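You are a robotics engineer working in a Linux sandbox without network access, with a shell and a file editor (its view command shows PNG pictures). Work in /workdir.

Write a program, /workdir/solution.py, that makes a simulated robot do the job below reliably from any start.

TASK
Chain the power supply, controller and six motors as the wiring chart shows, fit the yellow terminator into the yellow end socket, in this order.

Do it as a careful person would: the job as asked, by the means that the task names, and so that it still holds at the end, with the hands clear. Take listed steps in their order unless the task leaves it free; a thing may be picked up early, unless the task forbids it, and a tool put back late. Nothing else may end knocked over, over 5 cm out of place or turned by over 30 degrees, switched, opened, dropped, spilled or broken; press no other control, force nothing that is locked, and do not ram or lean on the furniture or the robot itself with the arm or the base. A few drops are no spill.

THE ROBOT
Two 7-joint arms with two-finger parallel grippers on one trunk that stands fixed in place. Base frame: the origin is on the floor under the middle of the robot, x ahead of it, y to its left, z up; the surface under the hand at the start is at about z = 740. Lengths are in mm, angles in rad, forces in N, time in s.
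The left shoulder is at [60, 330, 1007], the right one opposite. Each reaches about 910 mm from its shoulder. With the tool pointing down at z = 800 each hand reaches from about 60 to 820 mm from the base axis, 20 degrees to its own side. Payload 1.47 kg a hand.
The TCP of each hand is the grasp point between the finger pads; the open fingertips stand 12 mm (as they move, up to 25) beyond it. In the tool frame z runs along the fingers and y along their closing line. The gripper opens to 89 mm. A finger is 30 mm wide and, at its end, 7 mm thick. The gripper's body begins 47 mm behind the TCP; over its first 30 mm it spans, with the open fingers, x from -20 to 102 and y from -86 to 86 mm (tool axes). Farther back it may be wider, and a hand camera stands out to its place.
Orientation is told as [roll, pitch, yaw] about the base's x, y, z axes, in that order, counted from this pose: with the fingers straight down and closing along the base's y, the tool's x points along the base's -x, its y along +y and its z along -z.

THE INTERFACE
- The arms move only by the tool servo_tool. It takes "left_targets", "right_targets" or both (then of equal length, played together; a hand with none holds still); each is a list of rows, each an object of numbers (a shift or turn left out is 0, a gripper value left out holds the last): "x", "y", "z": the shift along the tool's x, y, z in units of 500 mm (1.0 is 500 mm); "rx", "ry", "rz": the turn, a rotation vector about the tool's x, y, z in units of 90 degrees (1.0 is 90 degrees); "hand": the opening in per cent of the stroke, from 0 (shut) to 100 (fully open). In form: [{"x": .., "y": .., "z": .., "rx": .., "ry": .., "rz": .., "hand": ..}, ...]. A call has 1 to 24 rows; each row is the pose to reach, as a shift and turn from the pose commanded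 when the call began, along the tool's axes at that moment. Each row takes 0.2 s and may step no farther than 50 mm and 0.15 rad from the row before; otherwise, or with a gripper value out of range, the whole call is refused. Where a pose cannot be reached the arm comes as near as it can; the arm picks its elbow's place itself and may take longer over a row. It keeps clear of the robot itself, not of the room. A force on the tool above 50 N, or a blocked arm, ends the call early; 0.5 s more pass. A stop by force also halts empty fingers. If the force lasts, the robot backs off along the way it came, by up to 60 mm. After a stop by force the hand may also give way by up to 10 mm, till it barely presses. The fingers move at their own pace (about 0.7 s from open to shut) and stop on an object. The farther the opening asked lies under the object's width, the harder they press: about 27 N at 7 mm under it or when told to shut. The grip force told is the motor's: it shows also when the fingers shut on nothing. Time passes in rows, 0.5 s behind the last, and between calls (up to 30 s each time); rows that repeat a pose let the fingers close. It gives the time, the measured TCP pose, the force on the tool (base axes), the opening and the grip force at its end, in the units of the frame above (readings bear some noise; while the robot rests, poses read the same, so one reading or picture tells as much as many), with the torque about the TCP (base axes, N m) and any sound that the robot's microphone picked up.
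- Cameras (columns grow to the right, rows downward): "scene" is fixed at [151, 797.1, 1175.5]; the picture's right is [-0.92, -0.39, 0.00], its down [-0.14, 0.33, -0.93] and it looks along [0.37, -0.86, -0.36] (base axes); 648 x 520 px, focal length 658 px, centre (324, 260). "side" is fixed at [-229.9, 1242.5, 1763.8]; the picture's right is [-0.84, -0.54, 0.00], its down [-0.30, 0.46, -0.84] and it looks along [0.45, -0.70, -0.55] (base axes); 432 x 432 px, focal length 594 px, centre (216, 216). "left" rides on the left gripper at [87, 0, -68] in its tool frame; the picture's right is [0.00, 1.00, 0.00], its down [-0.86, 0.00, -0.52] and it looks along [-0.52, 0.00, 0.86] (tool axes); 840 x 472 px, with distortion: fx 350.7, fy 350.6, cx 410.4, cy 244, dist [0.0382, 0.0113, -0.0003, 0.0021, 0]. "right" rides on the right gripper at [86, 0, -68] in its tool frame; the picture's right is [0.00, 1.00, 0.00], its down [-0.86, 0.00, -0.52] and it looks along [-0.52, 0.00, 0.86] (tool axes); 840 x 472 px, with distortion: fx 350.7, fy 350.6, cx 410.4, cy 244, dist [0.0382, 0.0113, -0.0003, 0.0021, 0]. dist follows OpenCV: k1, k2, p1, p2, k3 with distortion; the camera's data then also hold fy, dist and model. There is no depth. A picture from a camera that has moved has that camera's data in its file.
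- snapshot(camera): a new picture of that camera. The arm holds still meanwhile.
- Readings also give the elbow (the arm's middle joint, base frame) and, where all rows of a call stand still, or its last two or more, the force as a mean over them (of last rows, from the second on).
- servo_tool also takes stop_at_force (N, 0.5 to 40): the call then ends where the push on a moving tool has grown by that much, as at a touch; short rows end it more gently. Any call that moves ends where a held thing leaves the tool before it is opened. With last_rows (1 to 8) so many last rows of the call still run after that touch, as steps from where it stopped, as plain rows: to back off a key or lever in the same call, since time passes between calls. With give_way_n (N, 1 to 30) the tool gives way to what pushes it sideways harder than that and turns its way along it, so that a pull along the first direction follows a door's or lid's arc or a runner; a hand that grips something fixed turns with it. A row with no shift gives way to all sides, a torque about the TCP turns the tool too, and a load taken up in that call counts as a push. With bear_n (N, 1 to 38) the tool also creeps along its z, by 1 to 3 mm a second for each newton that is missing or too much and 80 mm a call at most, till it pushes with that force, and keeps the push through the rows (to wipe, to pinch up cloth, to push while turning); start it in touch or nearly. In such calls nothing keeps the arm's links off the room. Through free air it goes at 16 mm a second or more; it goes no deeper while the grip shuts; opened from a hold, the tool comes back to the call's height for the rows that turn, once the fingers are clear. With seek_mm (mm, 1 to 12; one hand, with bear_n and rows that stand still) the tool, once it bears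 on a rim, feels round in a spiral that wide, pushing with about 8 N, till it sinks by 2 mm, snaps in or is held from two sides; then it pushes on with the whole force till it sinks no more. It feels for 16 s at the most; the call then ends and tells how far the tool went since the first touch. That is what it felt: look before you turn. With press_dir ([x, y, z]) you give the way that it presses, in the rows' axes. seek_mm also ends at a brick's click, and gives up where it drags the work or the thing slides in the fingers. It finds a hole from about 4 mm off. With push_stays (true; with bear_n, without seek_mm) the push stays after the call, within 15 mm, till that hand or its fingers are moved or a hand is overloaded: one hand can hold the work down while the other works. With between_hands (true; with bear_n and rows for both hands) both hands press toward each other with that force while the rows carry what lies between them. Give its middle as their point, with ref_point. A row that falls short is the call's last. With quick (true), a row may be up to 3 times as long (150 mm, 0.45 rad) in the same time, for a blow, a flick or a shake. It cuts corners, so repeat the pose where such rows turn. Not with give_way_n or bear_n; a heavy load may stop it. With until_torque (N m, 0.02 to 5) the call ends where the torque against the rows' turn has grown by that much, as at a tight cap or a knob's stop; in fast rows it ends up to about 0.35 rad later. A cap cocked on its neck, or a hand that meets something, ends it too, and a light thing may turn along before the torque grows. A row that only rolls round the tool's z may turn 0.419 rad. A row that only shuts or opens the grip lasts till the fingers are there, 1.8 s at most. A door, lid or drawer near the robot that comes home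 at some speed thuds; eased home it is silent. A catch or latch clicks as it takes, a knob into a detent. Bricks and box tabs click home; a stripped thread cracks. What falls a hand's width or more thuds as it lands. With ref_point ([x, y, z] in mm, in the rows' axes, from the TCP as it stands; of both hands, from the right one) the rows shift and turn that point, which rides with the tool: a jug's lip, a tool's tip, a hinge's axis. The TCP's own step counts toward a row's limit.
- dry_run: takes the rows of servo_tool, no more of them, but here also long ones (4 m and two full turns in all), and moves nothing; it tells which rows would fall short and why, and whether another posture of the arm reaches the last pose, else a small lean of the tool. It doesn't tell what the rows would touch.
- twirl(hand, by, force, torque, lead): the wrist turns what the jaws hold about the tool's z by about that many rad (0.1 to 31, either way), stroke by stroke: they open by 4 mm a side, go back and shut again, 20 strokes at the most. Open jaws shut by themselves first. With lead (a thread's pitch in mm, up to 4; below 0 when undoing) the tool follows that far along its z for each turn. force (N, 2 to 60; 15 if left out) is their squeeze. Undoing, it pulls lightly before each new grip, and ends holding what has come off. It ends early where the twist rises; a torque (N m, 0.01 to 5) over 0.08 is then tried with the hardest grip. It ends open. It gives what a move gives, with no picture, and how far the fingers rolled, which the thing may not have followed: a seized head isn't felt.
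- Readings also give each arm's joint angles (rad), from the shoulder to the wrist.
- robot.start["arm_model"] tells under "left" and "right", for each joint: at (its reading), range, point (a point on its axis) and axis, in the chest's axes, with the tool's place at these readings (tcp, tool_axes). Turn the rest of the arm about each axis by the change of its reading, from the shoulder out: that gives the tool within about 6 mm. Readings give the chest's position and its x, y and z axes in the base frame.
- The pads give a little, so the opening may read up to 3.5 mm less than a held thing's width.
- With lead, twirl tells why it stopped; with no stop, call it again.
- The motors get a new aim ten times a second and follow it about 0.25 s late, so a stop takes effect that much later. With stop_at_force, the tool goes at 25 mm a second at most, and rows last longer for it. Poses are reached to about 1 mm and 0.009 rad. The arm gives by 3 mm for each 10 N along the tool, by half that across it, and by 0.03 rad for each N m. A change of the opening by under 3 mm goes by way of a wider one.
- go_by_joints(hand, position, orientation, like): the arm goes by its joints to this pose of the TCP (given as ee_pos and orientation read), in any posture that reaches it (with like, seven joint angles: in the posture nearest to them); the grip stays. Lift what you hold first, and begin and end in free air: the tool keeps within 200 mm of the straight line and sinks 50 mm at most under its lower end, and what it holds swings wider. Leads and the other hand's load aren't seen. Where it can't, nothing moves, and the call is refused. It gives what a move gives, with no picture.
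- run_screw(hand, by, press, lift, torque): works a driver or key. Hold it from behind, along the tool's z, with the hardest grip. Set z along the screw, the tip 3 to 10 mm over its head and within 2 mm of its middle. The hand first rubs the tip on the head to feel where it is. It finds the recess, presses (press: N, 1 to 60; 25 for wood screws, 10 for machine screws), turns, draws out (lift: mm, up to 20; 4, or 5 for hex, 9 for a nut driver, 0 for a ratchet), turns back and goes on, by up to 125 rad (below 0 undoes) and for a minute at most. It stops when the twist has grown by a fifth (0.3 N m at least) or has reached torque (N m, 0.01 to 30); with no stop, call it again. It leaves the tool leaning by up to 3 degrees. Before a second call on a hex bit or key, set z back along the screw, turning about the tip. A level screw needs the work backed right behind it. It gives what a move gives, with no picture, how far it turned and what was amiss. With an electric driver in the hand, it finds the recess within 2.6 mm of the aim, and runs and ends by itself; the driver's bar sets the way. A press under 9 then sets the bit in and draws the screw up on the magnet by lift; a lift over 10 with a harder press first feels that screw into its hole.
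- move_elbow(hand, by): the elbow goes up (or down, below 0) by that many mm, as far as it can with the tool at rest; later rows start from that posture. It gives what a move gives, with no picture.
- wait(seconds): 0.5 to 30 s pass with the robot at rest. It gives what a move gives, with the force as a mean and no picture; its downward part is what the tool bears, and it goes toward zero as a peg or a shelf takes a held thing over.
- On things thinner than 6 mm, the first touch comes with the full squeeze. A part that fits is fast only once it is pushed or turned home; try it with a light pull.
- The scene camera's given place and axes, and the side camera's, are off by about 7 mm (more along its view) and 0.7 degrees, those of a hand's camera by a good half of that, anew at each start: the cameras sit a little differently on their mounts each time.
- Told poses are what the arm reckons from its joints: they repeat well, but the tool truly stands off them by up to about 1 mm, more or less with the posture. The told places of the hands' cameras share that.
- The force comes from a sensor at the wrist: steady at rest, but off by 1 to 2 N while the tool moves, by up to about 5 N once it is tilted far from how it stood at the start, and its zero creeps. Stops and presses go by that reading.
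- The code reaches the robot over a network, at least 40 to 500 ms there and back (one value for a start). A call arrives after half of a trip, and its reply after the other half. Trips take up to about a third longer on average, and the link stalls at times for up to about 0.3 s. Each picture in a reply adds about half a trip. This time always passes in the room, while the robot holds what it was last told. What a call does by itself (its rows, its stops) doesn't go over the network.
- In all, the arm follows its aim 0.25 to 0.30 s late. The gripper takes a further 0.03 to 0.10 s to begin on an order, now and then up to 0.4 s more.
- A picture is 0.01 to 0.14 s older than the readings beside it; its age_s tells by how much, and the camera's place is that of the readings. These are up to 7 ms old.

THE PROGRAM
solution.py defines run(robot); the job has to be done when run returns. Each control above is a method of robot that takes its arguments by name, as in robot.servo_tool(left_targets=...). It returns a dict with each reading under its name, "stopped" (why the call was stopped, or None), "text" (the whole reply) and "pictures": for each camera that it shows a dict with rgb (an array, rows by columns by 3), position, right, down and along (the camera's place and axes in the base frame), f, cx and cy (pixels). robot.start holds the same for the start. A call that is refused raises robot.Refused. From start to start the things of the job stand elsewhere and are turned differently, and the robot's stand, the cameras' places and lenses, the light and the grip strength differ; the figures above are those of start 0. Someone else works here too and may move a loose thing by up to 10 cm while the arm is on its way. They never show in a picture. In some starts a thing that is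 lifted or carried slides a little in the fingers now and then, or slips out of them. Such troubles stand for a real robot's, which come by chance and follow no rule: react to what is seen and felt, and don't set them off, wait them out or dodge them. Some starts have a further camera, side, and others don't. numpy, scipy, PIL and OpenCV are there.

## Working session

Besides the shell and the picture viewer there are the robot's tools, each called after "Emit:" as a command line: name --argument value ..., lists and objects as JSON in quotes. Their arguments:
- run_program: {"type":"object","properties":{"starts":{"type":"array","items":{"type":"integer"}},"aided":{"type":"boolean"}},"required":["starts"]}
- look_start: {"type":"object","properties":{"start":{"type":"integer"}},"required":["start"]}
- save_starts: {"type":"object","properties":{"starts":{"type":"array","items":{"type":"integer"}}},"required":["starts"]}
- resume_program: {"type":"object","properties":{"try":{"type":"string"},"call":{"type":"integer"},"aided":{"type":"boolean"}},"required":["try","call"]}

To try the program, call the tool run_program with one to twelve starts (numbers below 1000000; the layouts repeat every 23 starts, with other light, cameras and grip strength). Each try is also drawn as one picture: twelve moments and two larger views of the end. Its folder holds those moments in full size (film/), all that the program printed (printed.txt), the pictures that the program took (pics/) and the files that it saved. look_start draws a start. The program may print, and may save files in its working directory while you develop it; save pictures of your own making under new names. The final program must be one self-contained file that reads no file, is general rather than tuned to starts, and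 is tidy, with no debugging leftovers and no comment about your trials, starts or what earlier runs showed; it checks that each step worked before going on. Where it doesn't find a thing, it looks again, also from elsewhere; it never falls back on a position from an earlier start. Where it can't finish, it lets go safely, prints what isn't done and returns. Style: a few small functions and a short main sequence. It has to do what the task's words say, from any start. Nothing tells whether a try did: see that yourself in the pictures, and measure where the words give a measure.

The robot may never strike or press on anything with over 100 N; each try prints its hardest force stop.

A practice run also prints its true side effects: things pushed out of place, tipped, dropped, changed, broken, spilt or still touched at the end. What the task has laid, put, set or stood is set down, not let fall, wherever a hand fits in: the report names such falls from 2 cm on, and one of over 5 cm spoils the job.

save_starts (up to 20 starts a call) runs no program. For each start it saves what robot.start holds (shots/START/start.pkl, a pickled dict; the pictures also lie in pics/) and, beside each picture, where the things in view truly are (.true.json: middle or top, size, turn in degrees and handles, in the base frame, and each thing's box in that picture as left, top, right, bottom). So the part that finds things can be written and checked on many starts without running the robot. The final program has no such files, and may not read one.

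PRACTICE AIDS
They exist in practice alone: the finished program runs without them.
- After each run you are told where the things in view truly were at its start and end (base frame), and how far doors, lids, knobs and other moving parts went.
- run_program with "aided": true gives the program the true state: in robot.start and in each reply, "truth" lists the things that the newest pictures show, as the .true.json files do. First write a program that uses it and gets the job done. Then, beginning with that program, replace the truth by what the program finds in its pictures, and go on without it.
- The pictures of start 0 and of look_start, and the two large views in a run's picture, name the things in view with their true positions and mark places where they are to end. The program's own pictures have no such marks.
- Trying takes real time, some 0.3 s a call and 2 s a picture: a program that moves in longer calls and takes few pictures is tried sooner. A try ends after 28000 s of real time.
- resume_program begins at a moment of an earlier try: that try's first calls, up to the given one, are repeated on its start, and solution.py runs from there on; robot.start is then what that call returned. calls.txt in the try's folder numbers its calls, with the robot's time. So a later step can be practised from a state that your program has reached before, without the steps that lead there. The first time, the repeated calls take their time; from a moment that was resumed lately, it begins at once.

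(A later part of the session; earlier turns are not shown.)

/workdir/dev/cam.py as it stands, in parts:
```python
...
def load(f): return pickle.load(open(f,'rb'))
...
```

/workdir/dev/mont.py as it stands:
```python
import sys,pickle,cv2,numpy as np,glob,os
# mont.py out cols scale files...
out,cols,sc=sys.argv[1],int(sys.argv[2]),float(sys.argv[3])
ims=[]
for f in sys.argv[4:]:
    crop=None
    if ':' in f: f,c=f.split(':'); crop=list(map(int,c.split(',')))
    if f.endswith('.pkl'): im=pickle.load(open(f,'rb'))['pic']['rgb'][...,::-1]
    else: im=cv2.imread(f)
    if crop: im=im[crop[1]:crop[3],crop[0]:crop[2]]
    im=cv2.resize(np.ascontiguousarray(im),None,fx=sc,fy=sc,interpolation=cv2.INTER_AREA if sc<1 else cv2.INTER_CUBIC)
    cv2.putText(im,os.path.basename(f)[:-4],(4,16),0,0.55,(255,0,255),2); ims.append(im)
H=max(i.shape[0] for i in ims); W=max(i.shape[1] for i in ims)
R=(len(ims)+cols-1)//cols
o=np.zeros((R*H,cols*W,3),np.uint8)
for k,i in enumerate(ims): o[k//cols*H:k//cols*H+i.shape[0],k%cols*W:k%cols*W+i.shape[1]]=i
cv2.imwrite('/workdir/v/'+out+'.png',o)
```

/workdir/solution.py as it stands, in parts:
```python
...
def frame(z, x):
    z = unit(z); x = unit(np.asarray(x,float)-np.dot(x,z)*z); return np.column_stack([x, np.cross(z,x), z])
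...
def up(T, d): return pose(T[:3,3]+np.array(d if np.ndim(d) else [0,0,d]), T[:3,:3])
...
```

```bash
mkdir -p /workdir/src && cd /workdir/src && cat > a_geom.py <<'E'
"""Wire the motor bus: seven leads in chain order, then the terminator."""
import cv2
import numpy as np
from scipy.optimize import least_squares
from scipy.spatial.transform import Rotation

LEFT, RIGHT = "left", "right"
OTHER = {LEFT: RIGHT, RIGHT: LEFT}
X, Y, Z = np.eye(3)
DOWN = np.diag([-1.0, 1.0, -1.0])
STROKE = 88.8

# Board frame: origin in the supply's socket, x away from the robot, y to its left, z up.
TABLE, MODULE_TOP = 740.0, 785.0
SOCKETS = {
    "24V OUT": (0, 0), "CTRL IN": (-90, 0), "CTRL OUT": (-90, -34),
    "1 IN": (-90, -90), "1 OUT": (-90, -124), "2 IN": (0, -90), "2 OUT": (0, -124),
    "3 IN": (0, -180), "3 OUT": (0, -214), "4 IN": (-90, -180), "4 OUT": (-90, -214),
    "5 IN": (-90, -270), "5 OUT": (-90, -304), "6 IN": (0, -270), "6 OUT": (0, -304),
}
MARKED = {"24V OUT": "red", "CTRL IN": "red", "6 OUT": "yellow"}
# The chart's links: colour, the socket that the right hand plugs, the one that the left hand plugs.
CHAIN = [
    ("red", "24V OUT", "CTRL IN"), ("blue", "1 IN", "CTRL OUT"), ("blue", "2 IN", "1 OUT"),
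    ("blue", "2 OUT", "3 IN"), ("blue", "3 OUT", "4 IN"), ("blue", "5 IN", "4 OUT"),
    ("blue", "6 IN", "5 OUT"),
]

# Plug frame: origin on the body's front face, z toward the tip, y across its width.
THICK, WIDE = 12.0, 16.0
LONG = {"red": 22.0, "blue": 20.0, "yellow": 24.0}
PAD_HALF, PAD_END = 15.0, 25.0
LEAN = 35.0
HEADING = {LEFT: 180.0, RIGHT: 270.0}


class Setback(Exception):
    """A step did not work out."""


# ---------------------------------------------------------------- geometry

def pose(position, axes=np.eye(3)):
    matrix = np.eye(4)
    matrix[:3, :3], matrix[:3, 3] = axes, position
    return matrix


def turn(axis, degrees):
    return Rotation.from_rotvec(np.radians(degrees) * axis).as_matrix()


def nudge(six):
    """The pose given by a shift (mm) and a rotation vector (rad)."""
    return pose(six[:3], Rotation.from_rotvec(six[3:]).as_matrix())


def carry(frame, points):
    return np.asarray(points, float) @ frame[:3, :3].T + frame[:3, 3]


def shifted(frame, shift):
    return pose(frame[:3, 3] + shift, frame[:3, :3])


def facing(heading, lean=0.0):
    """Tool axes with the camera's side toward `heading` and the hand leaning to that side."""
    return turn(Z, heading - 180) @ DOWN @ turn(Y, -lean)


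def heading_of(frame):
    return np.degrees(np.arctan2(frame[1, 1], frame[0, 1])) + 90


def wrapped(angle, middle=0.0, period=360.0):
    return (angle - middle + period / 2) % period - period / 2 + middle


E
cat > b_see.py <<'E'
# ---------------------------------------------------------------- seeing

class View:
    """An undistorted picture and its camera's place."""

    def __init__(self, picture, mount):
        self.focal = np.array([picture["f"], picture["fy"]])
        self.centre = np.array([picture["cx"], picture["cy"]])
        lens = np.eye(3)
        lens[:2, :2], lens[:2, 2] = np.diag(self.focal), self.centre
        self.rgb = cv2.undistort(picture["rgb"], lens, np.array(picture["dist"], float)).astype(np.float32)
        self.told = pose(picture["position"], np.column_stack([picture[k] for k in ("right", "down", "along")]))
        self.pose = self.told @ mount

    def pixels(self, points):
        local = carry(np.linalg.inv(self.pose), points)
        return local[..., :2] / np.maximum(local[..., 2:], 1.0) * self.focal + self.centre

    def rays(self, pixels):
        flat = (np.asarray(pixels, float) - self.centre) / self.focal
        rays = np.concatenate([flat, np.ones_like(flat[..., :1])], -1) @ self.pose[:3, :3].T
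        return rays / np.linalg.norm(rays, axis=-1, keepdims=True)

    def on_level(self, pixels, height):
        rays = self.rays(pixels)
        return self.pose[:3, 3] + rays * (height - self.pose[2, 3]) / rays[..., 2:]

    def sample(self, image, points):
        """The image's values at a grid of points."""
        return cv2.remap(image, self.pixels(points).astype(np.float32), None, cv2.INTER_LINEAR)

    def tint(self, colour):
        """How surely each pixel has that colour, from 0 to 1."""
        red, green, blue = np.moveaxis(self.rgb + 6, -1, 0)
        high, low, edge = {
            "red": (red, np.maximum(green, blue), 0.27),
            "yellow": (np.minimum(red, green), blue, 0.32),
            "blue": (blue, (red + 2 * green) / 3, 0.14),
        }[colour]
        return np.clip(((high - low) / (high + low) - edge) / edge + 0.5, 0, 1)


def grid(xs, ys):
    x, y = np.meshgrid(xs, ys, indexing="ij")
    return np.stack([x, y, 0 * x], -1)


def spot_board(view):
    """The board's rough pose from its two red marks and its yellow one, or None."""
    marks = {}
    for colour in ("red", "yellow"):
        _, _, stats, middles = cv2.connectedComponentsWithStats((view.tint(colour) > 0.5).astype(np.uint8))
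        marks[colour] = view.on_level(middles[1:][stats[1:, cv2.CC_STAT_AREA] > 25], MODULE_TOP)
    best, least = None, 20.0
    for supply in marks["red"]:
        for end in marks["yellow"]:
            across = supply - end
            axes = turn(Z, np.degrees(np.arctan2(-across[0], across[1])))
            board = pose((supply + end - axes @ (*SOCKETS["6 OUT"], 0)) / 2, axes)
            misfit = sum(np.linalg.norm(marks[colour] - carry(board, (*SOCKETS[name], 0)), axis=1).min()
                         for name, colour in MARKED.items())
            if misfit < least:
                best, least = board, misfit
    return best


def spot_sockets(view, board, within):
    """Board points of the plain sockets whose bright rims show, and their pixels."""
    cell, middles = 0.25, np.array([(*at, 0) for name, at in SOCKETS.items() if name not in MARKED], float)
    span = np.arange(-10, 10.1, cell)
    x, y, _ = np.moveaxis(np.abs(grid(span, span)), -1, 0)
    off_rim = np.maximum(x - 6.5, y - 4.0)
    rim, used = np.exp(-(off_rim / 0.8) ** 2).astype(np.float32), ((off_rim > -1.8) & (off_rim < 3)).astype(np.float32)
    span = np.arange(-10 - within, 10.1 + within, cell)
    grey = view.rgb.mean(-1)
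    scores = [np.nan_to_num(cv2.matchTemplate(view.sample(grey, carry(board, middle + grid(span, span))), rim,
                                              cv2.TM_CCOEFF_NORMED, mask=used), posinf=0, neginf=0) for middle in middles]
    shifts = grid(*2 * [np.arange(-within, within + 0.1, cell)])
    common = shifts.reshape(-1, 3)[np.sum(np.maximum(scores, 0) ** 3, 0).argmax()]
    near = np.linalg.norm(shifts - common, axis=-1) < 3.5
    found = [(middle, view.pixels(carry(board, middle + shifts[near][score[near].argmax()])))
             for middle, score in zip(middles, scores) if score[near].max() > 0.6]
    return np.reshape([f[0] for f in found], (-1, 3)), np.reshape([f[1] for f in found], (-1, 2))


def calibrate(views, board):
    """Fit the board's pose and both cameras' mounts to the sockets in views [(hand, view)]."""
    def apply(values):
        mounts = {LEFT: nudge(values[:6]), RIGHT: nudge(values[6:12])}
        for hand, view in views:
            view.pose = view.told @ mounts[hand]
        return board @ pose((*values[12:14], 0), turn(Z, values[14])), mounts

    def errors(values):
        fitted, _ = apply(values)
        return np.concatenate([(view.pixels(carry(fitted, points)) - pixels).ravel()
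                               for (_, view), (points, pixels) in zip(views, found)] + [values / spread])

    spread = np.array(2 * [5, 5, 5, 0.01, 0.01, 0.01] + [30, 30, 5])
    values = np.zeros(15)
    for within in (14, 4, 2):
        found = [spot_sockets(view, apply(values)[0], within) for _, view in views]
        values = least_squares(errors, values, x_scale=spread, loss="cauchy").x
    if sum(len(points) for points, _ in found) < 4 * len(views) or np.median(np.abs(errors(values))) > 1.5:
        raise Setback("the sockets could not be made out")
    return apply(values)


def miss(origin, rays, half):
    """How far rays pass outside a box about the origin (below 0: through it)."""
    gaps = []
    for i, j in ((0, 1), (1, 2), (2, 0)):
        a, b = rays[:, i], rays[:, j]
        gaps.append((np.abs(b * origin[i] - a * origin[j]) - np.abs(b) * half[i] - np.abs(a) * half[j])
                    / (np.hypot(a, b) + 1e-9))
    return np.max(gaps, 0)


class Outline:
    """The pixels round a plug in some views, to compare with the outline of a plug's pose."""

    def __init__(self, views, colour, plug, margin):
        self.colour, self.patches = colour, []
        for view in views:
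            middle = carry(plug, (0, 0, -LONG[colour] / 2))
            size = np.linalg.norm(middle - view.pose[:3, 3]) / view.focal[0]
            step = max(1, int(margin / 6 / size))
            span = np.arange(-int((22 + margin) * 1.4 / size), (22 + margin) * 1.4 / size, step)
            pixels = np.rint(view.pixels(middle) + grid(span, span)[..., :2].reshape(-1, 2)).astype(int)
            pixels = pixels[((pixels >= 0) & (pixels < view.rgb.shape[1::-1])).all(1)]
            pixels = pixels[self.gaps(plug, view.pose[:3, 3], view.rays(pixels)) < margin]
            self.patches.append((view.pose[:3, 3], view.rays(pixels),
                                 view.tint(colour)[pixels[:, 1], pixels[:, 0]], size * step))

    def gaps(self, plug, eye, rays):
        eye, rays, length = carry(np.linalg.inv(plug), eye), rays @ plug[:3, :3], LONG[self.colour]
        gaps = miss(eye + length / 2 * Z, rays, (THICK / 2, WIDE / 2, length / 2))
        if self.colour != "yellow":
            gaps = np.minimum(gaps, miss(eye + (length + 4) * Z, rays, (3, 3, 5)))
        return gaps

    def errors(self, plug, blur):
        return np.concatenate([size * (0.5 - 0.5 * np.tanh(self.gaps(plug, eye, rays) / blur) - tint)
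                               for eye, rays, tint, size in self.patches])

    def match(self, plug):
        """The share of the outline that is filled and the share of its border that is empty, in the worst view."""
        shares = []
        for eye, rays, tint, _ in self.patches:
            gaps = self.gaps(plug, eye, rays)
            inside, border = gaps < -0.5, (gaps > 0.8) & (gaps < 3)
            shares.append((tint[inside].sum() / (inside.sum() + 1), 1 - tint[border].sum() / (border.sum() + 1)))
        return np.min(shares, 0)


def fit_plug(views, colour, guess, spread):
    """The pose near `guess` (spread: mm and rad in its own axes) whose outline fits the views, and its match."""
    middle = pose((0, 0, -LONG[colour] / 2))
    placed = lambda values: guess @ middle @ nudge(values * spread) @ np.linalg.inv(middle)
    values = np.zeros(6)
    for margin, blur in ((7, 2.0), (3, 0.7)):
        outline = Outline(views, colour, placed(values), margin)
        values = least_squares(lambda v: np.append(1.5 * outline.errors(placed(v), blur), v), values, max_nfev=15).x
    return placed(values), outline.match(placed(values))


def best_turn(views, colour, middle, axes, angles):
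    """Of plugs about `middle`, turned about the vertical by these angles, the one that fits best."""
    plugs = [pose(middle, turn(Z, angle) @ axes) @ pose((0, 0, LONG[colour] / 2)) for angle in angles]
    outline = Outline(views, colour, plugs[0], 16)
    return min(plugs, key=lambda plug: np.sum(outline.errors(plug, 2.0) ** 2))


def lying_plugs(view, colour, about, within):
    """The plugs of that colour that lie on the table near a point, each with its match."""
    span = np.arange(-within, within + 1.0)
    points = grid(span, span) + (*about[:2], TABLE + THICK / 2)
    depth = cv2.distanceTransform((view.sample(view.tint(colour), points) > 0.5).astype(np.uint8), cv2.DIST_L2, 5)
    depth = cv2.GaussianBlur(depth, (0, 0), 2)
    peaks = (depth > 4.5) & (depth < 14) & (depth == cv2.dilate(depth, np.ones((15, 15))))
    return [fit_plug([view], colour, best_turn([view], colour, middle, turn(Y, -90), range(0, 360, 15)),
                     np.array([0.5, 5, 5, 0.3, 0.03, 0.03])) for middle in points[peaks]]


def hanging_plug(views, colour, expected, within=40):
    """The plug that hangs near the expected pose in all the views, and its match."""
    span = np.arange(-within, within + 1.0, 2)
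    shifts = np.concatenate([grid(span, span) + height * Z for height in span])
    points = carry(expected, (0, 0, -LONG[colour] / 2)) + shifts
    depths = []
    for view in views:
        depth = cv2.distanceTransform((view.tint(colour) > 0.5).astype(np.uint8), cv2.DIST_L2, 5)
        size = np.linalg.norm(points - view.pose[:3, 3], axis=-1) / view.focal[0]
        depths.append(np.minimum(view.sample(depth, points) * size, 7))
    score = np.min(depths, 0) + np.mean(depths, 0) - np.linalg.norm(shifts, axis=-1) / 15
    guess = best_turn(views, colour, points.reshape(-1, 3)[score.argmax()], expected[:3, :3], range(-90, 90, 15))
    return fit_plug(views, colour, guess, np.array([5, 5, 5, 0.1, 0.1, 0.3]))


E
cat > c_rig.py <<'E'
# ---------------------------------------------------------------- moving

class Rig:
    """The robot, with what it was last told and what it has learnt of the board."""

    def __init__(self, robot):
        self.robot, self.reading = robot, robot.start
        self.aim = {hand: self.at(hand) for hand in OTHER}
        self.mount = {hand: np.eye(4) for hand in OTHER}
        self.board = None
        self.sounds = []

    def call(self, control, **arguments):
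        try:
            self.reading = getattr(self.robot, control)(**arguments)
        except self.robot.Refused as refusal:
            raise Setback(f"{control} was refused: {refusal}")
        self.sounds += [line for line in self.reading["text"].splitlines() if line.startswith("heard")]

    def at(self, hand):
        axes = Rotation.from_euler("xyz", self.reading[hand + "_orientation"]).as_matrix() @ DOWN
        return pose(self.reading[hand + "_ee_pos"], axes)

    def opening(self, hand):
        return self.reading[hand + "_opening"]

    def look(self, hand):
        return View(self.robot.snapshot(camera=hand)["pictures"][hand], self.mount[hand])

    def on_board(self, x, y, z, heading=0.0, lean=0.0):
        return self.board @ pose((x, y, z), facing(heading, lean))

    def path(self, hand, goal):
        """The straight way to a pose as a function of 0..1; the wrist rolls the way that its joint allows."""
        start, side = self.aim[hand], 1 if hand == LEFT else -1
        outward = np.degrees(np.arctan2(start[1, 3] - 330 * side, start[0, 3] - 60))
        now = wrapped(heading_of(start), outward + side * np.degrees(self.reading[hand + "_joint angles"][6]))
        roll = wrapped(heading_of(goal), -30 if hand == LEFT else 50) - now
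        rest = Rotation.from_matrix(start[:3, :3].T @ turn(Z, -roll) @ goal[:3, :3]).as_rotvec()
        return lambda part: pose(start[:3, 3] + part * (goal[:3, 3] - start[:3, 3]),
                                 turn(Z, part * roll) @ start[:3, :3] @ Rotation.from_rotvec(part * rest).as_matrix())

    def play(self, poses, opening=None, **options):
        """Run one row for each of the poses {hand: [pose]}; says whether they were all reached."""
        targets = {}
        for hand, way in poses.items():
            steps = [np.linalg.inv(self.aim[hand]) @ goal for goal in way]
            rows = [(*step[:3, 3] / 500, *Rotation.from_matrix(step[:3, :3]).as_rotvec(degrees=True) / 90) for step in steps]
            grip = {} if opening is None else {"hand": min(100.0, 100 * opening / STROKE)}
            targets[hand + "_targets"] = [dict(zip(("x", "y", "z", "rx", "ry", "rz"), map(float, row)), **grip) for row in rows]
        self.call("servo_tool", **targets, **options)
        reached = not self.reading["stopped"] and "out of reach" not in self.reading["text"]
        for hand, way in poses.items():
            self.aim[hand] = way[-1] if reached else self.at(hand)
        return reached

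    def move(self, goals, speed=1.0, **options):
        """Bring the hands to their goals {hand: pose} together, starting and ending softly."""
        paths = {hand: self.path(hand, goal) for hand, goal in goals.items()}
        steps = [np.linalg.inv(path(0)) @ path(0.1) for path in paths.values()]
        rows = 2 + 16 * max(max(np.linalg.norm(step[:3, 3]) / 48, Rotation.from_matrix(step[:3, :3]).magnitude() / 0.145)
                            for step in steps) / speed
        calls = int(np.ceil(rows / 24))
        eased = 0.5 - 0.5 * np.cos(np.linspace(0, np.pi, int(np.ceil(rows / calls)) + 1)[1:])
        for done in range(calls):
            if not self.play({hand: [path((done + part) / calls) for part in eased] for hand, path in paths.items()}, **options):
                raise Setback(f"a move was cut short: {self.reading['stopped'] or 'out of reach'}")

    def grip(self, hand, opening):
        self.play({hand: [self.aim[hand]]}, opening)
        return self.opening(hand)

    def wait(self, seconds):
        self.call("wait", seconds=seconds)


def survey(rig):
    """Find the board, then learn its exact place and the cameras' mounts from several views."""
    aside = {LEFT: pose((400, 360, 1080), facing(0)), RIGHT: pose((400, -360, 1080), facing(0))}
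    rig.move({hand: shifted(rig.aim[hand], (1080 - rig.aim[hand][2, 3]) * Z) for hand in OTHER})
    rig.move({LEFT: aside[LEFT], RIGHT: aside[RIGHT]})
    for x, y in ((480, 0), (600, 0), (400, 0), (500, 200), (500, -150)):
        rig.move({LEFT: pose((x, y, 1100), facing(0, -15))})
        rig.board = spot_board(rig.look(LEFT))
        if rig.board is not None:
            break
    else:
        raise Setback("the board was not found")
    views = []
    for hand, y, headings in ((LEFT, -110, (0, 270, 190)), (RIGHT, -190, (90, 0, 270))):
        for heading in headings:
            rig.move({hand: rig.on_board(-45, y, 125, heading)})
            views.append((hand, rig.look(hand)))
        rig.move({hand: aside[hand]})
    rig.board, rig.mount = calibrate(views, rig.board)


E
cat > dbg.py <<'E'


# ======================= development hooks
import pickle, time
np.set_printoptions(precision=1, suppress=True, linewidth=170)
_log = open('log.txt', 'w')
def log(*a):
    print(*a, file=_log, flush=True)
_N = {'pic': 0, 'call': 0}
def _look(self, hand):
    r = self.robot.snapshot(camera=hand); _N['call'] += 1
    self.truth = r.get('truth')
    name = '%03d%s' % (_N['pic'], hand[0]); _N['pic'] += 1
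    pickle.dump({'pic': r['pictures'][hand], 'mount': self.mount[hand], 'board': self.board, 'truth': self.truth,
                 'at': {h: self.at(h) for h in OTHER}, 'open': {h: self.opening(h) for h in OTHER}}, open(name + '.pkl', 'wb'))
    v = View(r['pictures'][hand], self.mount[hand]); v.name = name
    log('   pic', name)
    return v
Rig.look = _look
_call = Rig.call
def _call2(self, control, **a):
    n = len(self.sounds)
    _call(self, control, **a); _N['call'] += 1
    r = self.reading
    hs = [h for h in OTHER if h + '_targets' in a or a.get('hand') == h]
    log('  #%d t%.0f %s' % (_N['call'], r['time_s'], control[:5]), *['%s %s w%.1f F%s q%s' % (h[0], np.array(r[h + '_ee_pos']).round(), r[h + '_opening'], np.array(r[h + '_contact_force']).round(), np.array(r[h + '_joint angles'])) for h in hs],
        r['stopped'] or '', self.sounds[n:] or '', [l for l in r['text'].split('\n') if 'reach' in l or 'clear' in l] or '')
Rig.call = _call2
def true_plug(rig, colour, near):
    c = [t for t in (rig.truth or []) if t['name'].startswith(colour) and 'lead' not in t['name']]
    if not c: return None
    return min(c, key=lambda t: np.linalg.norm(np.array(t['centre']) - near))
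def cmp(rig, tag, colour, plug, match=None):
    m = carry(plug, (0, 0, -LONG[colour] / 2)); t = true_plug(rig, colour, m)
    s = '%s %s at %s yaw %.0f tilt %.0f match %s' % (tag, colour, m, wrapped(np.degrees(np.arctan2(plug[1, 1], plug[0, 1])), 0, 180), np.degrees(np.arccos(-plug[2, 2])), None if match is None else np.round(match * 100))
    if t is not None: s += ' | err %s yaw %s tilt %s' % (m - t['centre'], t.get('yaw'), t.get('tilt'))
    log(s)
E
cat > e7.py <<'E'
def run(robot):
    rig = Rig(robot)
    t=time.process_time()
    survey(rig)
    log('board', rig.board[:3,3], heading_of(rig.board)-180, time.process_time()-t)
    for h in OTHER: log(h, rig.mount[h][:3,3], Rotation.from_matrix(rig.mount[h][:3,:3]).as_rotvec(degrees=True))
    for h, y in ((LEFT, 170), (RIGHT, -474)):
        rig.move({h: rig.on_board(-40, y, 280, 0, -15)})
        v = rig.look(h)
        for col in ('red','blue','yellow'):
            for p, m in lying_plugs(v, col, carry(rig.board,(-40,y,0)), 220): cmp(rig, 'lying', col, p, m)
    def tr(tag, g, **k):
        try: rig.move(g, **k)
        except Setback as e: log('FAIL', tag, e); print('FAIL', tag, e)
    SX=-180; SY=-152
    tr('a', {LEFT: rig.on_board(SX, SY+45, 215, 270)}, opening=15)
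    tr('b', {RIGHT: rig.on_board(SX, SY-100, 140, 270, 35)}, opening=15)
    tr('c', {RIGHT: rig.on_board(SX, SY-20, 15, 270, 35)}); rig.look(LEFT); rig.look(RIGHT); robot.snapshot(camera='scene')
    tr('d', {LEFT: rig.on_board(SX, SY+130, 100, 270, -30)})
    tr('d2', {LEFT: rig.on_board(SX, SY+130, 10, 270, -30)}); robot.snapshot(camera='scene')
    tr('e', {LEFT: rig.on_board(SX, SY+230, 150, 180, 35)})
    tr('f', {RIGHT: rig.on_board(SX, SY-45, 180, 270)})
    tr('g', {LEFT: rig.on_board(SX-70, SY+50, 30, 180, 35)})
    tr('h', {LEFT: rig.on_board(SX-20, SY, 15, 180, 35)}); rig.look(LEFT); rig.look(RIGHT); robot.snapshot(camera='scene')
    tr('i', {RIGHT: rig.on_board(SX+125, SY-10, 130, 270, 35)})
    for col, a, b in CHAIN:
        (x,y),(u,w) = SOCKETS[a], SOCKETS[b]
        tr(a+' top', {RIGHT: rig.on_board(x, y-110, 160, 270, 35), LEFT: rig.on_board(x-145, y-125, 160, 180, 35)})
        tr(a, {RIGHT: rig.on_board(x, y-20, 45, 270, 35), LEFT: rig.on_board(x-145, y-35, 55, 180, 35)})
        tr(a+' off', {RIGHT: rig.on_board(x, y-160, 245, 270, 35)})
        tr(b, {LEFT: rig.on_board(u-20, w, 45, 180, 35)})
        tr(b+' off', {LEFT: rig.on_board(u-110, w, 160, 180, 35)})
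E
cat > mk.sh <<'E'
#!/bin/bash
cd /workdir/src; cat a_geom.py b_see.py c_rig.py "$@" > ../solution.py; python3 -c "import ast;ast.parse(open('/workdir/solution.py').read())"
E
chmod +x mk.sh; ./mk.sh dbg.py e7.py
cat a_geom.py b_see.py > /tmp/see.py; cd /tmp; python3 - <<'E'
from see import *
import pickle,time
np.set_printoptions(precision=1, suppress=True, linewidth=170)
for n in range(23):
    s=pickle.load(open(f'/workdir/shots/{n}/start.pkl','rb')); o=[]
    for h in OTHER:
        v=View(s['pictures'][h],np.eye(4)); b=spot_board(v)
        o.append(None if b is None else (b[:2,3].round(),round(heading_of(b)-180,1),len(spot_sockets(v,b,14)[0])))
    print(n,o)
s=pickle.load(open(f'/workdir/shots/0/start.pkl','rb'))
v=View(s['pictures']['left'],np.eye(4)); t=time.time()
for p,m in lying_plugs(v,'blue',np.array([450,200,0]),200): print(carry(p,(0,0,-10)),p[:3,2],m*100)
print(time.time()-t)
E
```

```text
0 [(array([481.,  88.]), np.float64(-0.3), 8), None]
1 [(array([440.,  84.]), np.float64(-0.4), 2), None]
2 [(array([480., 182.]), np.float64(-0.2), 12), None]
3 [None, (array([532., 174.]), np.float64(0.1), 5)]
4 [(array([489., 135.]), np.float64(-0.0), 10), (array([482., 137.]), np.float64(0.0), 12)]
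5 [(array([628., 126.]), np.float64(0.1), 11), None]
6 [None, None]
7 [(array([527., 132.]), np.float64(0.2), 12), (array([534., 114.]), np.float64(0.0), 11)]
8 [(array([532., 137.]), np.float64(-0.1), 9), (array([541., 134.]), np.float64(-1.0), 11)]
9 [(array([483.,  79.]), np.float64(0.3), 9), None]
10 [(array([530., 230.]), np.float64(0.1), 11), (array([533., 229.]), np.float64(0.1), 10)]
11 [(array([540.,  87.]), np.float64(-0.4), 10), None]
12 [(array([436., 185.]), np.float64(0.1), 10), None]
13 [(array([582., 183.]), np.float64(-0.2), 12), (array([577., 172.]), np.float64(0.5), 6)]
14 [(array([490., 139.]), np.float64(0.2), 12), (array([490., 133.]), np.float64(-0.6), 12)]
15 [None, None]
16 [(array([483., 130.]), np.float64(0.5), 11), (array([486., 127.]), np.float64(-0.4), 11)]
17 [None, (array([684.,  74.]), np.float64(-0.0), 10)]
18 [(array([488., 189.]), np.float64(-0.1), 4), None]
19 [(array([484., 231.]), np.float64(0.2), 12), None]
20 [(array([537., 186.]), np.float64(0.4), 12), (array([539., 181.]), np.float64(-0.2), 12)]
21 [(array([588., 185.]), np.float64(-0.6), 8), (array([582., 176.]), np.float64(-0.2), 10)]
22 [(array([487., 181.]), np.float64(0.1), 12), None]
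[366.5 181.1 745.8] [-0.9  0.4 -0. ] [97.2 98. ]
[416.8 226.7 745.5] [-1.  -0.3 -0. ] [93.7 97.5]
[474.8 135.6 745.7] [ 0.8 -0.5  0. ] [95.1 97.9]
[584.3 165.9 745.7] [ 1.   0.2 -0. ] [90.5 97.8]
[629.3 293.4 745.5] [ 0.9  0.4 -0.1] [88.8 97.2]
0.19590067863464355
```

Emit:
run_program --starts '[0,15,17,12,19]' --aided true

```text
start 0: the program ran to its end; ended at 165 s after 76 calls; force stops 0; side effects: none; picture: runs/009_start0/film.png
truly, at the start (base frame, mm): red lead middle [529.0, 323.0, 743.0]; red plug middle [417.0, 313.0, 746.0], turned -85.0 degrees; red plug middle [641.0, 333.0, 746.0], turned -85.0 degrees; blue lead middle [383.0, 193.0, 743.0]; blue plug middle [286.0, 248.0, 746.0], turned -120.0 degrees; blue plug middle [478.0, 134.0, 746.0], turned -124.0 degrees; blue lead middle [526.0, 259.0, 743.0]; blue plug middle [419.0, 225.0, 746.0], turned -73.0 degrees; blue plug middle [632.0, 291.0, 746.0], turned -73.0 degrees; blue lead middle [477.0, 160.0, 743.0]; blue plug middle [369.0, 179.0, 746.0], turned -110.0 degrees; blue plug middle [588.0, 164.0, 746.0], turned -82.0 degrees; blue lead middle [520.0, -308.0, 743.0]; blue plug middle [411.0, -285.0, 746.0], turned -100.0 degrees; blue plug middle [630.0, -329.0, 746.0], turned -97.0 degrees; blue lead middle [531.0, -311.0, 744.0]
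truly, at the end (base frame, mm): red lead middle [529.0, 323.0, 743.0]; red plug middle [417.0, 313.0, 746.0], turned -85.0 degrees; red plug middle [641.0, 333.0, 746.0], turned -85.0 degrees; blue lead middle [383.0, 193.0, 743.0]; blue plug middle [286.0, 248.0, 746.0], turned -120.0 degrees; blue plug middle [478.0, 134.0, 746.0], turned -124.0 degrees; blue lead middle [526.0, 259.0, 743.0]; blue plug middle [419.0, 225.0, 746.0], turned -73.0 degrees; blue plug middle [632.0, 291.0, 746.0], turned -73.0 degrees; blue lead middle [477.0, 160.0, 743.0]; blue plug middle [369.0, 179.0, 746.0], turned -110.0 degrees; blue plug middle [588.0, 164.0, 746.0], turned -82.0 degrees; blue lead middle [520.0, -308.0, 743.0]; blue plug middle [411.0, -285.0, 746.0], turned -100.0 degrees; blue plug middle [630.0, -329.0, 746.0], turned -97.0 degrees; blue lead middle [531.0, -311.0, 744.0]
FAIL 5 IN top a move was cut short: out of reach

start 15: the program ran to its end; ended at 189 s after 78 calls; force stops 0; side effects: none; picture: runs/009_start15/film.png
truly, at the start (base frame, mm): red lead middle [477.0, 302.0, 743.0]; red plug middle [371.0, 266.0, 746.0], turned -72.0 degrees; red plug middle [584.0, 336.0, 746.0], turned -72.0 degrees; blue lead middle [337.0, 227.0, 743.0]; blue plug middle [226.0, 216.0, 746.0], turned -84.0 degrees; blue plug middle [448.0, 237.0, 746.0], turned -84.0 degrees; blue lead middle [431.0, 180.0, 743.0]; blue plug middle [321.0, 160.0, 746.0], turned -80.0 degrees; blue plug middle [541.0, 199.0, 746.0], turned -80.0 degrees; blue lead middle [511.0, 143.0, 743.0]; blue plug middle [404.0, 113.0, 746.0], turned -74.0 degrees; blue plug middle [618.0, 173.0, 746.0], turned -74.0 degrees; blue lead middle [506.0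, -373.0, 743.0]; blue plug middle [401.0, -337.0, 746.0], turned -109.0 degrees; blue plug middle [612.0, -409.0, 746.0], turned -109.0 degrees; blue lead middle [451.0, -436.0, 743.0]
truly, at the end (base frame, mm): red lead middle [477.0, 302.0, 743.0]; red plug middle [371.0, 266.0, 746.0], turned -72.0 degrees; red plug middle [584.0, 336.0, 746.0], turned -72.0 degrees; blue lead middle [337.0, 227.0, 743.0]; blue plug middle [226.0, 216.0, 746.0], turned -84.0 degrees; blue plug middle [448.0, 237.0, 746.0], turned -84.0 degrees; blue lead middle [431.0, 180.0, 743.0]; blue plug middle [321.0, 160.0, 746.0], turned -80.0 degrees; blue plug middle [541.0, 199.0, 746.0], turned -80.0 degrees; blue lead middle [511.0, 143.0, 743.0]; blue plug middle [404.0, 113.0, 746.0], turned -74.0 degrees; blue plug middle [618.0, 173.0, 746.0], turned -74.0 degrees; blue lead middle [506.0, -373.0, 743.0]; blue plug middle [401.0, -337.0, 746.0], turned -109.0 degrees; blue plug middle [612.0, -409.0, 746.0], turned -109.0 degrees; blue lead middle [451.0, -436.0, 743.0]
FAIL 5 IN top a move was cut short: out of reach
FAIL 5 IN a move was cut short: out of reach
FAIL 6 IN a move was cut short: out of reach
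FAIL 5 OUT off a move was cut short: out of reach

start 17: the program crashed; ended at 69 s after 22 calls; force stops 0; side effects: none; picture: runs/009_start17/film.png
truly, at the start (base frame, mm): red lead middle [685.0, 307.0, 743.0]; red plug middle [584.0, 358.0, 746.0], turned -117.0 degrees; red plug middle [785.0, 256.0, 746.0], turned -117.0 degrees; blue lead middle [606.0, 258.0, 743.0]; blue plug middle [495.0, 253.0, 746.0], turned -87.0 degrees; blue plug middle [717.0, 264.0, 746.0], turned -87.0 degrees; blue lead middle [605.0, 223.0, 743.0]; blue plug middle [494.0, 217.0, 746.0], turned -87.0 degrees; blue plug middle [717.0, 228.0, 746.0], turned -87.0 degrees; blue lead middle [656.0, 167.0, 743.0]; blue plug middle [546.0, 149.0, 746.0], turned -81.0 degrees; blue plug middle [766.0, 185.0, 746.0], turned -81.0 degrees; blue lead middle [720.0, -300.0, 743.0]; blue plug middle [610.0, -319.0, 746.0], turned -79.0 degrees; blue plug middle [831.0, -284.0, 746.0], turned -81.0 degrees; blue lead middle [595.0, -296.0, 747.0]
truly, at the end (base frame, mm): red lead middle [685.0, 307.0, 743.0]; red plug middle [584.0, 358.0, 746.0], turned -117.0 degrees; red plug middle [785.0, 256.0, 746.0], turned -117.0 degrees; blue lead middle [606.0, 258.0, 743.0]; blue plug middle [495.0, 253.0, 746.0], turned -87.0 degrees; blue plug middle [717.0, 264.0, 746.0], turned -87.0 degrees; blue lead middle [605.0, 223.0, 743.0]; blue plug middle [494.0, 217.0, 746.0], turned -87.0 degrees; blue plug middle [717.0, 228.0, 746.0], turned -87.0 degrees; blue lead middle [656.0, 167.0, 743.0]; blue plug middle [546.0, 149.0, 746.0], turned -81.0 degrees; blue plug middle [766.0, 185.0, 746.0], turned -81.0 degrees; blue lead middle [720.0, -300.0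, 743.0]; blue plug middle [610.0, -319.0, 746.0], turned -79.0 degrees; blue plug middle [831.0, -284.0, 746.0], turned -81.0 degrees; blue lead middle [595.0, -296.0, 747.0]
Traceback (most recent call last):
  File "solution.py", line 415, in run
    survey(rig)
    ~~~~~~^^^^^
  File "solution.py", line 372, in survey
    rig.board, rig.mount = calibrate(views, rig.board)
                           ~~~~~~~~~^^^^^^^^^^^^^^^^^^
  File "solution.py", line 183, in calibrate
    raise Setback("the sockets could not be made out")
<run_path>.Setback: the sockets could not be made out

start 12: the program crashed; ended at 56 s after 20 calls; force stops 0; side effects: none; picture: runs/009_start12/film.png
truly, at the start (base frame, mm): red lead middle [495.0, 408.0, 743.0]; red plug middle [383.0, 420.0, 746.0], turned -96.0 degrees; red plug middle [607.0, 395.0, 746.0], turned -96.0 degrees; blue lead middle [465.0, 355.0, 743.0]; blue plug middle [354.0, 370.0, 746.0], turned -98.0 degrees; blue plug middle [575.0, 339.0, 746.0], turned -98.0 degrees; blue lead middle [457.0, 305.0, 743.0]; blue plug middle [349.0, 329.0, 746.0], turned -102.0 degrees; blue plug middle [566.0, 281.0, 746.0], turned -102.0 degrees; blue lead middle [374.0, 300.0, 743.0]; blue plug middle [274.0, 349.0, 746.0], turned -116.0 degrees; blue plug middle [474.0, 251.0, 746.0], turned -116.0 degrees; blue lead middle [384.0, -189.0, 743.0]; blue plug middle [272.0, -188.0, 746.0], turned -91.0 degrees; blue plug middle [495.0, -192.0, 746.0], turned -91.0 degrees; blue lead middle [352.0, -281.0, 743.0]
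truly, at the end (base frame, mm): red lead middle [495.0, 408.0, 743.0]; red plug middle [383.0, 420.0, 746.0], turned -96.0 degrees; red plug middle [607.0, 395.0, 746.0], turned -96.0 degrees; blue lead middle [465.0, 355.0, 743.0]; blue plug middle [354.0, 370.0, 746.0], turned -98.0 degrees; blue plug middle [575.0, 339.0, 746.0], turned -98.0 degrees; blue lead middle [457.0, 305.0, 743.0]; blue plug middle [349.0, 329.0, 746.0], turned -102.0 degrees; blue plug middle [566.0, 281.0, 746.0], turned -102.0 degrees; blue lead middle [374.0, 300.0, 743.0]; blue plug middle [274.0, 349.0, 746.0], turned -116.0 degrees; blue plug middle [474.0, 251.0, 746.0], turned -116.0 degrees; blue lead middle [384.0, -189.0, 743.0]; blue plug middle [272.0, -188.0, 746.0], turned -91.0 degrees; blue plug middle [495.0, -192.0, 746.0], turned -91.0 degrees; blue lead middle [352.0, -281.0, 743.0]
Traceback (most recent call last):
  File "solution.py", line 415, in run
    survey(rig)
    ~~~~~~^^^^^
  File "solution.py", line 372, in survey
    rig.board, rig.mount = calibrate(views, rig.board)
                           ~~~~~~~~~^^^^^^^^^^^^^^^^^^
  File "solution.py", line 183, in calibrate
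    raise Setback("the sockets could not be made out")
<run_path>.Setback: the sockets could not be made out

start 19: the program ran to its end; ended at 187 s after 76 calls; force stops 0; side effects: none; picture: runs/009_start19/film.png
truly, at the start (base frame, mm): red lead middle [403.0, 491.0, 743.0]; red plug middle [298.0, 450.0, 746.0], turned -69.0 degrees; red plug middle [508.0, 532.0, 746.0], turned -69.0 degrees; blue lead middle [535.0, 435.0, 743.0]; blue plug middle [428.0, 407.0, 746.0], turned -75.0 degrees; blue plug middle [643.0, 463.0, 746.0], turned -75.0 degrees; blue lead middle [477.0, 391.0, 743.0]; blue plug middle [367.0, 369.0, 746.0], turned -79.0 degrees; blue plug middle [586.0, 411.0, 746.0], turned -79.0 degrees; blue lead middle [400.0, 340.0, 743.0]; blue plug middle [291.0, 364.0, 746.0], turned -102.0 degrees; blue plug middle [508.0, 316.0, 746.0], turned -102.0 degrees; blue lead middle [396.0, -155.0, 745.0]; blue plug middle [284.0, -150.0, 746.0], turned -94.0 degrees; blue plug middle [507.0, -153.0, 747.0], turned -85.0 degrees; blue lead middle [502.0, -174.0, 743.0]
truly, at the end (base frame, mm): red lead middle [403.0, 491.0, 743.0]; red plug middle [298.0, 450.0, 746.0], turned -69.0 degrees; red plug middle [508.0, 532.0, 746.0], turned -69.0 degrees; blue lead middle [535.0, 435.0, 743.0]; blue plug middle [428.0, 407.0, 746.0], turned -75.0 degrees; blue plug middle [643.0, 463.0, 746.0], turned -75.0 degrees; blue lead middle [477.0, 391.0, 743.0]; blue plug middle [367.0, 369.0, 746.0], turned -79.0 degrees; blue plug middle [586.0, 411.0, 746.0], turned -79.0 degrees; blue lead middle [400.0, 340.0, 743.0]; blue plug middle [291.0, 364.0, 746.0], turned -102.0 degrees; blue plug middle [508.0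, 316.0, 746.0], turned -102.0 degrees; blue lead middle [396.0, -155.0, 745.0]; blue plug middle [284.0, -150.0, 746.0], turned -94.0 degrees; blue plug middle [507.0, -153.0, 747.0], turned -85.0 degrees; blue lead middle [502.0, -174.0, 743.0]
FAIL g a move was cut short: out of reach
FAIL h a move was cut short: out of reach
```

```bash
cd /workdir/runs; for s in 0 15 19; do echo == $s; grep -E "^(board|left|right)" 009_start$s/log.txt; grep -B1 FAIL 009_start$s/log.txt | cut -c1-420; done; grep lying 009_start0/log.txt;  grep "#" 009_start0/log.txt | sed -n '1,34p' | cut -c1-200
```

```text
== 0
board [487.9  82.4 785. ] -0.3811518810245502 1.046467896
left [ 3.3  5.6 -3.9] [ 0.  -0.6 -0.1]
right [-1.4  1.7  3.7] [-0.1 -0.2  0.3]
  #64 t146 servo l [ 255. -284.  945.] w14.5 F[-0. -0.  0.] q[ 1.2  0.6  0.3  1.4 -0.9  1.2 -1.3] r [ 404. -296.  953.] w14.8 F[ 1.  0. -0.] q[ 0.5 -0.4 -0.7  2.5  0.4  1.1  1.3]   ['left hand out of reach, approached as far as the arm can: row 8 (row 8: the arm would meet the other arm; short by 8.0 mm and 0.0 rad)']
FAIL 5 IN top a move was cut short: out of reach
== 15
board [436.5  31.8 785. ] 0.3673509104350501 1.113019926
left [-1.6  1.5 -6.2] [-0.   0.9 -0.5]
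right [-2.6  4.8 -4.3] [-0.2 -0.2 -0.4]
  #66 t170 servo l [ 223. -249.  944.] w14.7 F[-0. -0.  1.] q[-0.9 -0.6  2.2  1.7 -0.1  1.  -1.7] r [ 393. -345.  988.] w15.0 F[-0. -0.  0.] q[ 1.2 -1.4 -1.1  2.4 -0.6  1.4  2. ]   ['left hand out of reach, approached as far as the arm can: row 5 (row 5: the arm would meet the other arm; short by 8.0 mm and 0.0 rad)']
FAIL 5 IN top a move was cut short: out of reach
  #67 t172 servo l [ 220. -251.  932.] w14.7 F[-0.  0.  0.] q[-0.9 -0.6  2.2  1.7 -0.1  1.  -1.6] r [ 382. -324.  948.] w15.0 F[ 0. -0.  0.] q[ 1.2 -1.4 -1.2  2.5 -0.6  1.3  2.1]   ['left hand out of reach, approached as far as the arm can: row 3 (row 3: the arm would meet the other arm; short by 14.0 mm and 0.0 rad)']
FAIL 5 IN a move was cut short: out of reach
--
  #72 t182 servo l [ 294. -277.  844.] w14.7 F[0. 0. 0.] q[-1.1 -0.9  2.3  1.6  0.   0.8 -1.7] r [ 438. -257.  830.] w15.0 F[-0.  0.  0.] q[ 1.5 -1.3 -1.6  2.5 -0.9  1.   2.1]   ['left hand out of reach, approached as far as the arm can: row 7 (row 7: the arm would meet the other arm; short by 5.0 mm and 0.0 rad)']
FAIL 6 IN a move was cut short: out of reach
--
  #75 t189 servo l [ 250. -274.  932.] w14.7 F[0. 0. 0.] q[-1.  -0.7  2.2  1.5 -0.   1.  -1.7]   ['left hand out of reach, approached as far as the arm can: row 6 (row 6: the arm would meet the other arm; short by 11.0 mm and 0.0 rad)']
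FAIL 5 OUT off a move was cut short: out of reach
== 19
board [487. 233. 785.] -0.04963951583681592 1.06157374
left [1.6 0.5 3.5] [-0.1 -0.   0.2]
right [ 4.1 -0.4  2.8] [0.2 0.1 0.4]
  #34 t95 servo l [308. 305. 934.] w14.4 F[ 0.  0. -0.] q[ 1.1 -2.  -0.7  3.2 -1.2  1.7 -2.2]   ['left hand out of reach, approached as far as the arm can: row 2 (row 2: joint 2, 4 at its end (1 is at the shoulder); short by 17.0 mm and 0.0 rad)']
FAIL g a move was cut short: out of reach
  #35 t96 servo l [308. 294. 928.] w14.4 F[ 0.  0. -0.] q[ 1.2 -2.  -0.7  3.2 -1.3  1.8 -2.1]   ['left hand out of reach, approached as far as the arm can: row 2 (row 2: joint 2, 4 at its end (1 is at the shoulder); short by 8.0 mm and 0.0 rad)']
FAIL h a move was cut short: out of reach
lying red at [417.9 314.6 745.7] yaw -87 tilt 93 match [89. 99.] | err [ 0.9  1.6 -0.3] yaw -85.0 tilt 90
lying red at [636.5 332.5 745.7] yaw -67 tilt 87 match [70. 95.] | err [-4.5 -0.5 -0.3] yaw -85.0 tilt 90
lying blue at [284.7 250.  745.6] yaw 64 tilt 90 match [88. 99.] | err [-1.3  2.  -0.4] yaw -120.0 tilt 90
lying blue at [368.5 180.3 745.7] yaw 72 tilt 93 match [68. 98.] | err [-0.5  1.3 -0.3] yaw -110.0 tilt 90
lying blue at [418.9 226.1 745.7] yaw -73 tilt 92 match [77. 98.] | err [-0.1  1.1 -0.3] yaw -73.0 tilt 90
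lying blue at [477.  133.8 745.8] yaw 53 tilt 91 match [83. 97.] | err [-1.  -0.2 -0.2] yaw -124.0 tilt 89
lying blue at [589.1 163.8 745.8] yaw -84 tilt 91 match [95. 98.] | err [ 1.1 -0.2 -0.2] yaw -82.0 tilt 90
lying blue at [633.7 291.7 745.8] yaw -74 tilt 91 match [96. 98.] | err [ 1.7  0.7 -0.2] yaw -73.0 tilt 90
lying blue at [ 376.3 -450.1  746. ] yaw -88 tilt 90 match [97. 95.] | err [ -34.7 -165.1    0. ] yaw -100.0 tilt 90
lying blue at [ 409.9 -282.5  746. ] yaw 78 tilt 89 match [99. 95.] | err [-1.1  2.5  0. ] yaw -100.0 tilt 90
lying blue at [ 428.1 -353.   746.1] yaw -71 tilt 87 match [99. 94.] | err [ 17.1 -68.    0.1] yaw -100.0 tilt 90
lying blue at [ 601.9 -446.4  746.2] yaw 90 tilt 87 match [99. 96.] | err [ -28.1 -117.4    0.2] yaw -97.0 tilt 90
lying blue at [ 630.6 -328.2  745.9] yaw 84 tilt 90 match [99. 96.] | err [ 0.6  0.8 -0.1] yaw -97.0 tilt 90
lying blue at [ 632.2 -266.7  745.7] yaw -67 tilt 94 match [89. 95.] | err [ 2.2 62.3 -0.3] yaw -97.0 tilt 90
lying yellow at [ 326.7 -389.3  745.5] yaw 89 tilt 88 match [ 58. 100.]
  #1 t1 servo l [ 456.   76. 1080.] w88.8 F[-0.  0. -0.] q[ 0.5 -0.   0.1  1.7  0.   1.4 -2.6] r [ 403. -324. 1080.] w88.8 F[ 0.  0. -0.] q[ 1.  -0.7 -0.7  2.1 -0.4  1.6 -2.7]   
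  #2 t6 servo l [ 428.  217. 1080.] w88.8 F[-0.  0. -0.] q[ 0.3 -0.3  0.   2.   0.   1.4 -1.3] r [ 402. -342. 1080.] w88.8 F[ 0.  0. -0.] q[ 0.6 -0.5 -0.5  2.1 -0.3  1.5 -1.3]   
  #3 t10 servo l [ 400.  360. 1080.] w88.8 F[0. 0. 0.] q[-0.1 -0.5  0.   2.2  0.   1.4 -0.1] r [ 400. -360. 1080.] w88.8 F[-0.  0. -0.] q[ 0.3 -0.5 -0.3  2.2 -0.1  1.5  0. ]   
  #4 t14 servo l [ 480.   -1. 1100.] w88.8 F[0. 0. 0.] q[ 0.1  0.   0.6  1.7 -0.2  1.2  0.8]   
  #6 t16 servo l [447. -32. 910.] w88.8 F[-0. -0.  0.] q[ 0.2  0.3  0.6  1.9 -0.2  1.   0.9]   
  #8 t21 servo l [447. -32. 910.] w88.8 F[0. 0. 0.] q[-0.   0.4  0.9  1.9 -0.3  1.  -0.6]   
  #10 t25 servo l [447. -32. 910.] w88.8 F[0. 0. 0.] q[-0.2  0.5  1.1  1.9 -0.5  1.1 -1.9]   
  #12 t30 servo l [423. 164. 995.] w88.8 F[-0. -0.  0.] q[-0.7 -0.5  1.   2.2  0.4  1.3 -1.4]   
  #13 t34 servo l [ 400.  360. 1080.] w88.8 F[ 0. -0.  0.] q[-1.1 -0.7  0.7  2.1  0.4  1.6 -0.5]   
  #14 t38 servo r [ 446. -111.  910.] w88.8 F[ 0.  0. -0.] q[ 0.7 -0.  -0.2  2.2 -0.   0.9 -1. ]   
  #16 t43 servo r [ 446. -111.  911.] w88.8 F[ 0.  0. -0.] q[ 0.7 -0.  -0.1  2.2 -0.   0.9  0.5]   
  #18 t48 servo r [ 446. -111.  910.] w88.8 F[ 0.  0. -0.] q[ 0.6 -0.  -0.1  2.2  0.   0.9  2.1]   
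  #20 t52 servo r [ 400. -360. 1080.] w88.8 F[-0.  0. -0.] q[ 0.7 -0.6 -0.6  2.1 -0.3  1.5  0.2]   
  #21 t55 servo l [ 449.  252. 1065.] w88.8 F[-0.  0.  0.] q[-1.  -0.9  0.8  2.2  0.7  1.3 -0.4]   
  #23 t57 servo r [ 445. -391. 1065.] w88.8 F[ 0. -0. -0.] q[ 0.6 -0.7 -0.6  2.3 -0.4  1.2  0.2]   
  #25 t62 servo l [ 307.  -24. 1000.] w14.5 F[-0. -0.  0.] q[-0.6 -0.7  1.2  2.1  0.6  1.4 -1.1]   
  #26 t67 servo r [ 306. -168.  926.] w14.8 F[ 1.  0. -0.] q[ 0.5 -0.8 -0.3  2.9  0.5  0.9  1.6]   
  #27 t69 servo r [307. -88. 800.] w14.8 F[ 1.  0. -0.] q[ 1.2 -0.1 -0.6  2.8  1.4  0.4  0.9]   
  #30 t72 servo l [307.  62. 885.] w14.5 F[-1.  0.  0.] q[-0.3 -0.6  0.9  2.7  1.3  1.  -1.8]   
  #31 t73 servo l [308.  61. 795.] w14.5 F[-0. -0. -0.] q[-0.5 -0.2  1.2  2.7  1.5  0.5 -2.1]   
  #32 t80 servo l [308. 161. 935.] w14.5 F[-0.  0.  0.] q[ 1.  -1.  -0.1  3.  -0.8  0.8 -1.8]   
  #33 t83 servo r [ 307. -113.  965.] w14.8 F[ 1. -0.  0.] q[ 0.6 -0.5  0.1  2.5  0.   1.1  2.3]   
  #34 t85 servo l [237. -19. 815.] w14.5 F[-0.  0.  0.] q[ 1.   0.   0.4  2.6 -1.1  0.7 -0.9]   
  #35 t87 servo l [287. -69. 800.] w14.5 F[-1.  0.  0.] q[ 0.9  0.2  0.3  2.4 -1.2  0.7 -0.9]   
  #38 t90 servo r [432. -79. 915.] w14.8 F[ 1.  0. -0.] q[ 0.8 -0.1 -0.4  2.4  0.8  0.7  1.4]   
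  #39 t92 servo l [342. -42. 945.] w14.5 F[-0.  0.  0.] q[ 0.8 -0.1  0.3  2.4 -0.8  0.8 -1.5] r [487. -27. 945.] w14.8 F[ 1.  0. -0.] q[ 0.8  0.1 -0.3  2.2  0.8  0.8  1.5]   
  #40 t94 servo l [342.  48. 840.] w14.5 F[-0.  0.  0.] q[ 0.7 -0.1  0.2  2.7 -1.2  0.5 -1.2] r [488.  62. 830.] w14.8 F[ 1.  1. -0.] q[ 0.9  0.4 -0.2  2.   1.2  0.6  1.3]   
  #41 t97 servo r [ 487.  -77. 1030.] w14.8 F[ 1.  1. -0.] q[ 0.7 -0.1 -0.4  2.1  0.6  1.   1.6]   
  #42 t98 servo l [377.  83. 830.] w14.5 F[-0. -1.  1.] q[ 0.6 -0.1  0.1  2.7 -1.4  0.4 -1.1]   
  #43 t100 servo l [287.  84. 944.] w14.5 F[0. 0. 1.] q[ 1.  -0.7  0.1  2.8 -0.7  0.8 -1.6]   
  #44 t103 servo l [ 251. -131.  945.] w14.5 F[-0.  0.  1.] q[ 1.   0.1  0.4  2.1 -0.8  1.  -1.3] r [ 397. -116.  945.] w14.8 F[1. 0. 0.] q[ 0.8 -0.4 -0.4  2.6  0.6  0.8  1.5]   
  #45 t105 servo l [251. -41. 840.] w14.5 F[-0. -0.  0.] q[ 0.9  0.   0.4  2.5 -1.   0.7 -1. ] r [398. -26. 830.] w14.8 F[1. 0. 0.] q[ 1.   0.1 -0.3  2.5  1.2  0.5  1.1]   
  #46 t107 servo r [ 396. -167. 1030.] w14.8 F[ 1.  0. -0.] q[ 0.6 -0.5 -0.4  2.4  0.4  1.1  1.6]   
  #47 t110 servo l [377.  49. 830.] w14.5 F[ 0. -0.  0.] q[ 0.7 -0.   0.1  2.6 -1.3  0.4 -1.1]   
```

```bash
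cd /workdir/dev; python3 mont.py a 4 0.45 ../runs/009_start17/00*.pkl ../runs/009_start12/00*.pkl
```

```text
(no output)
```

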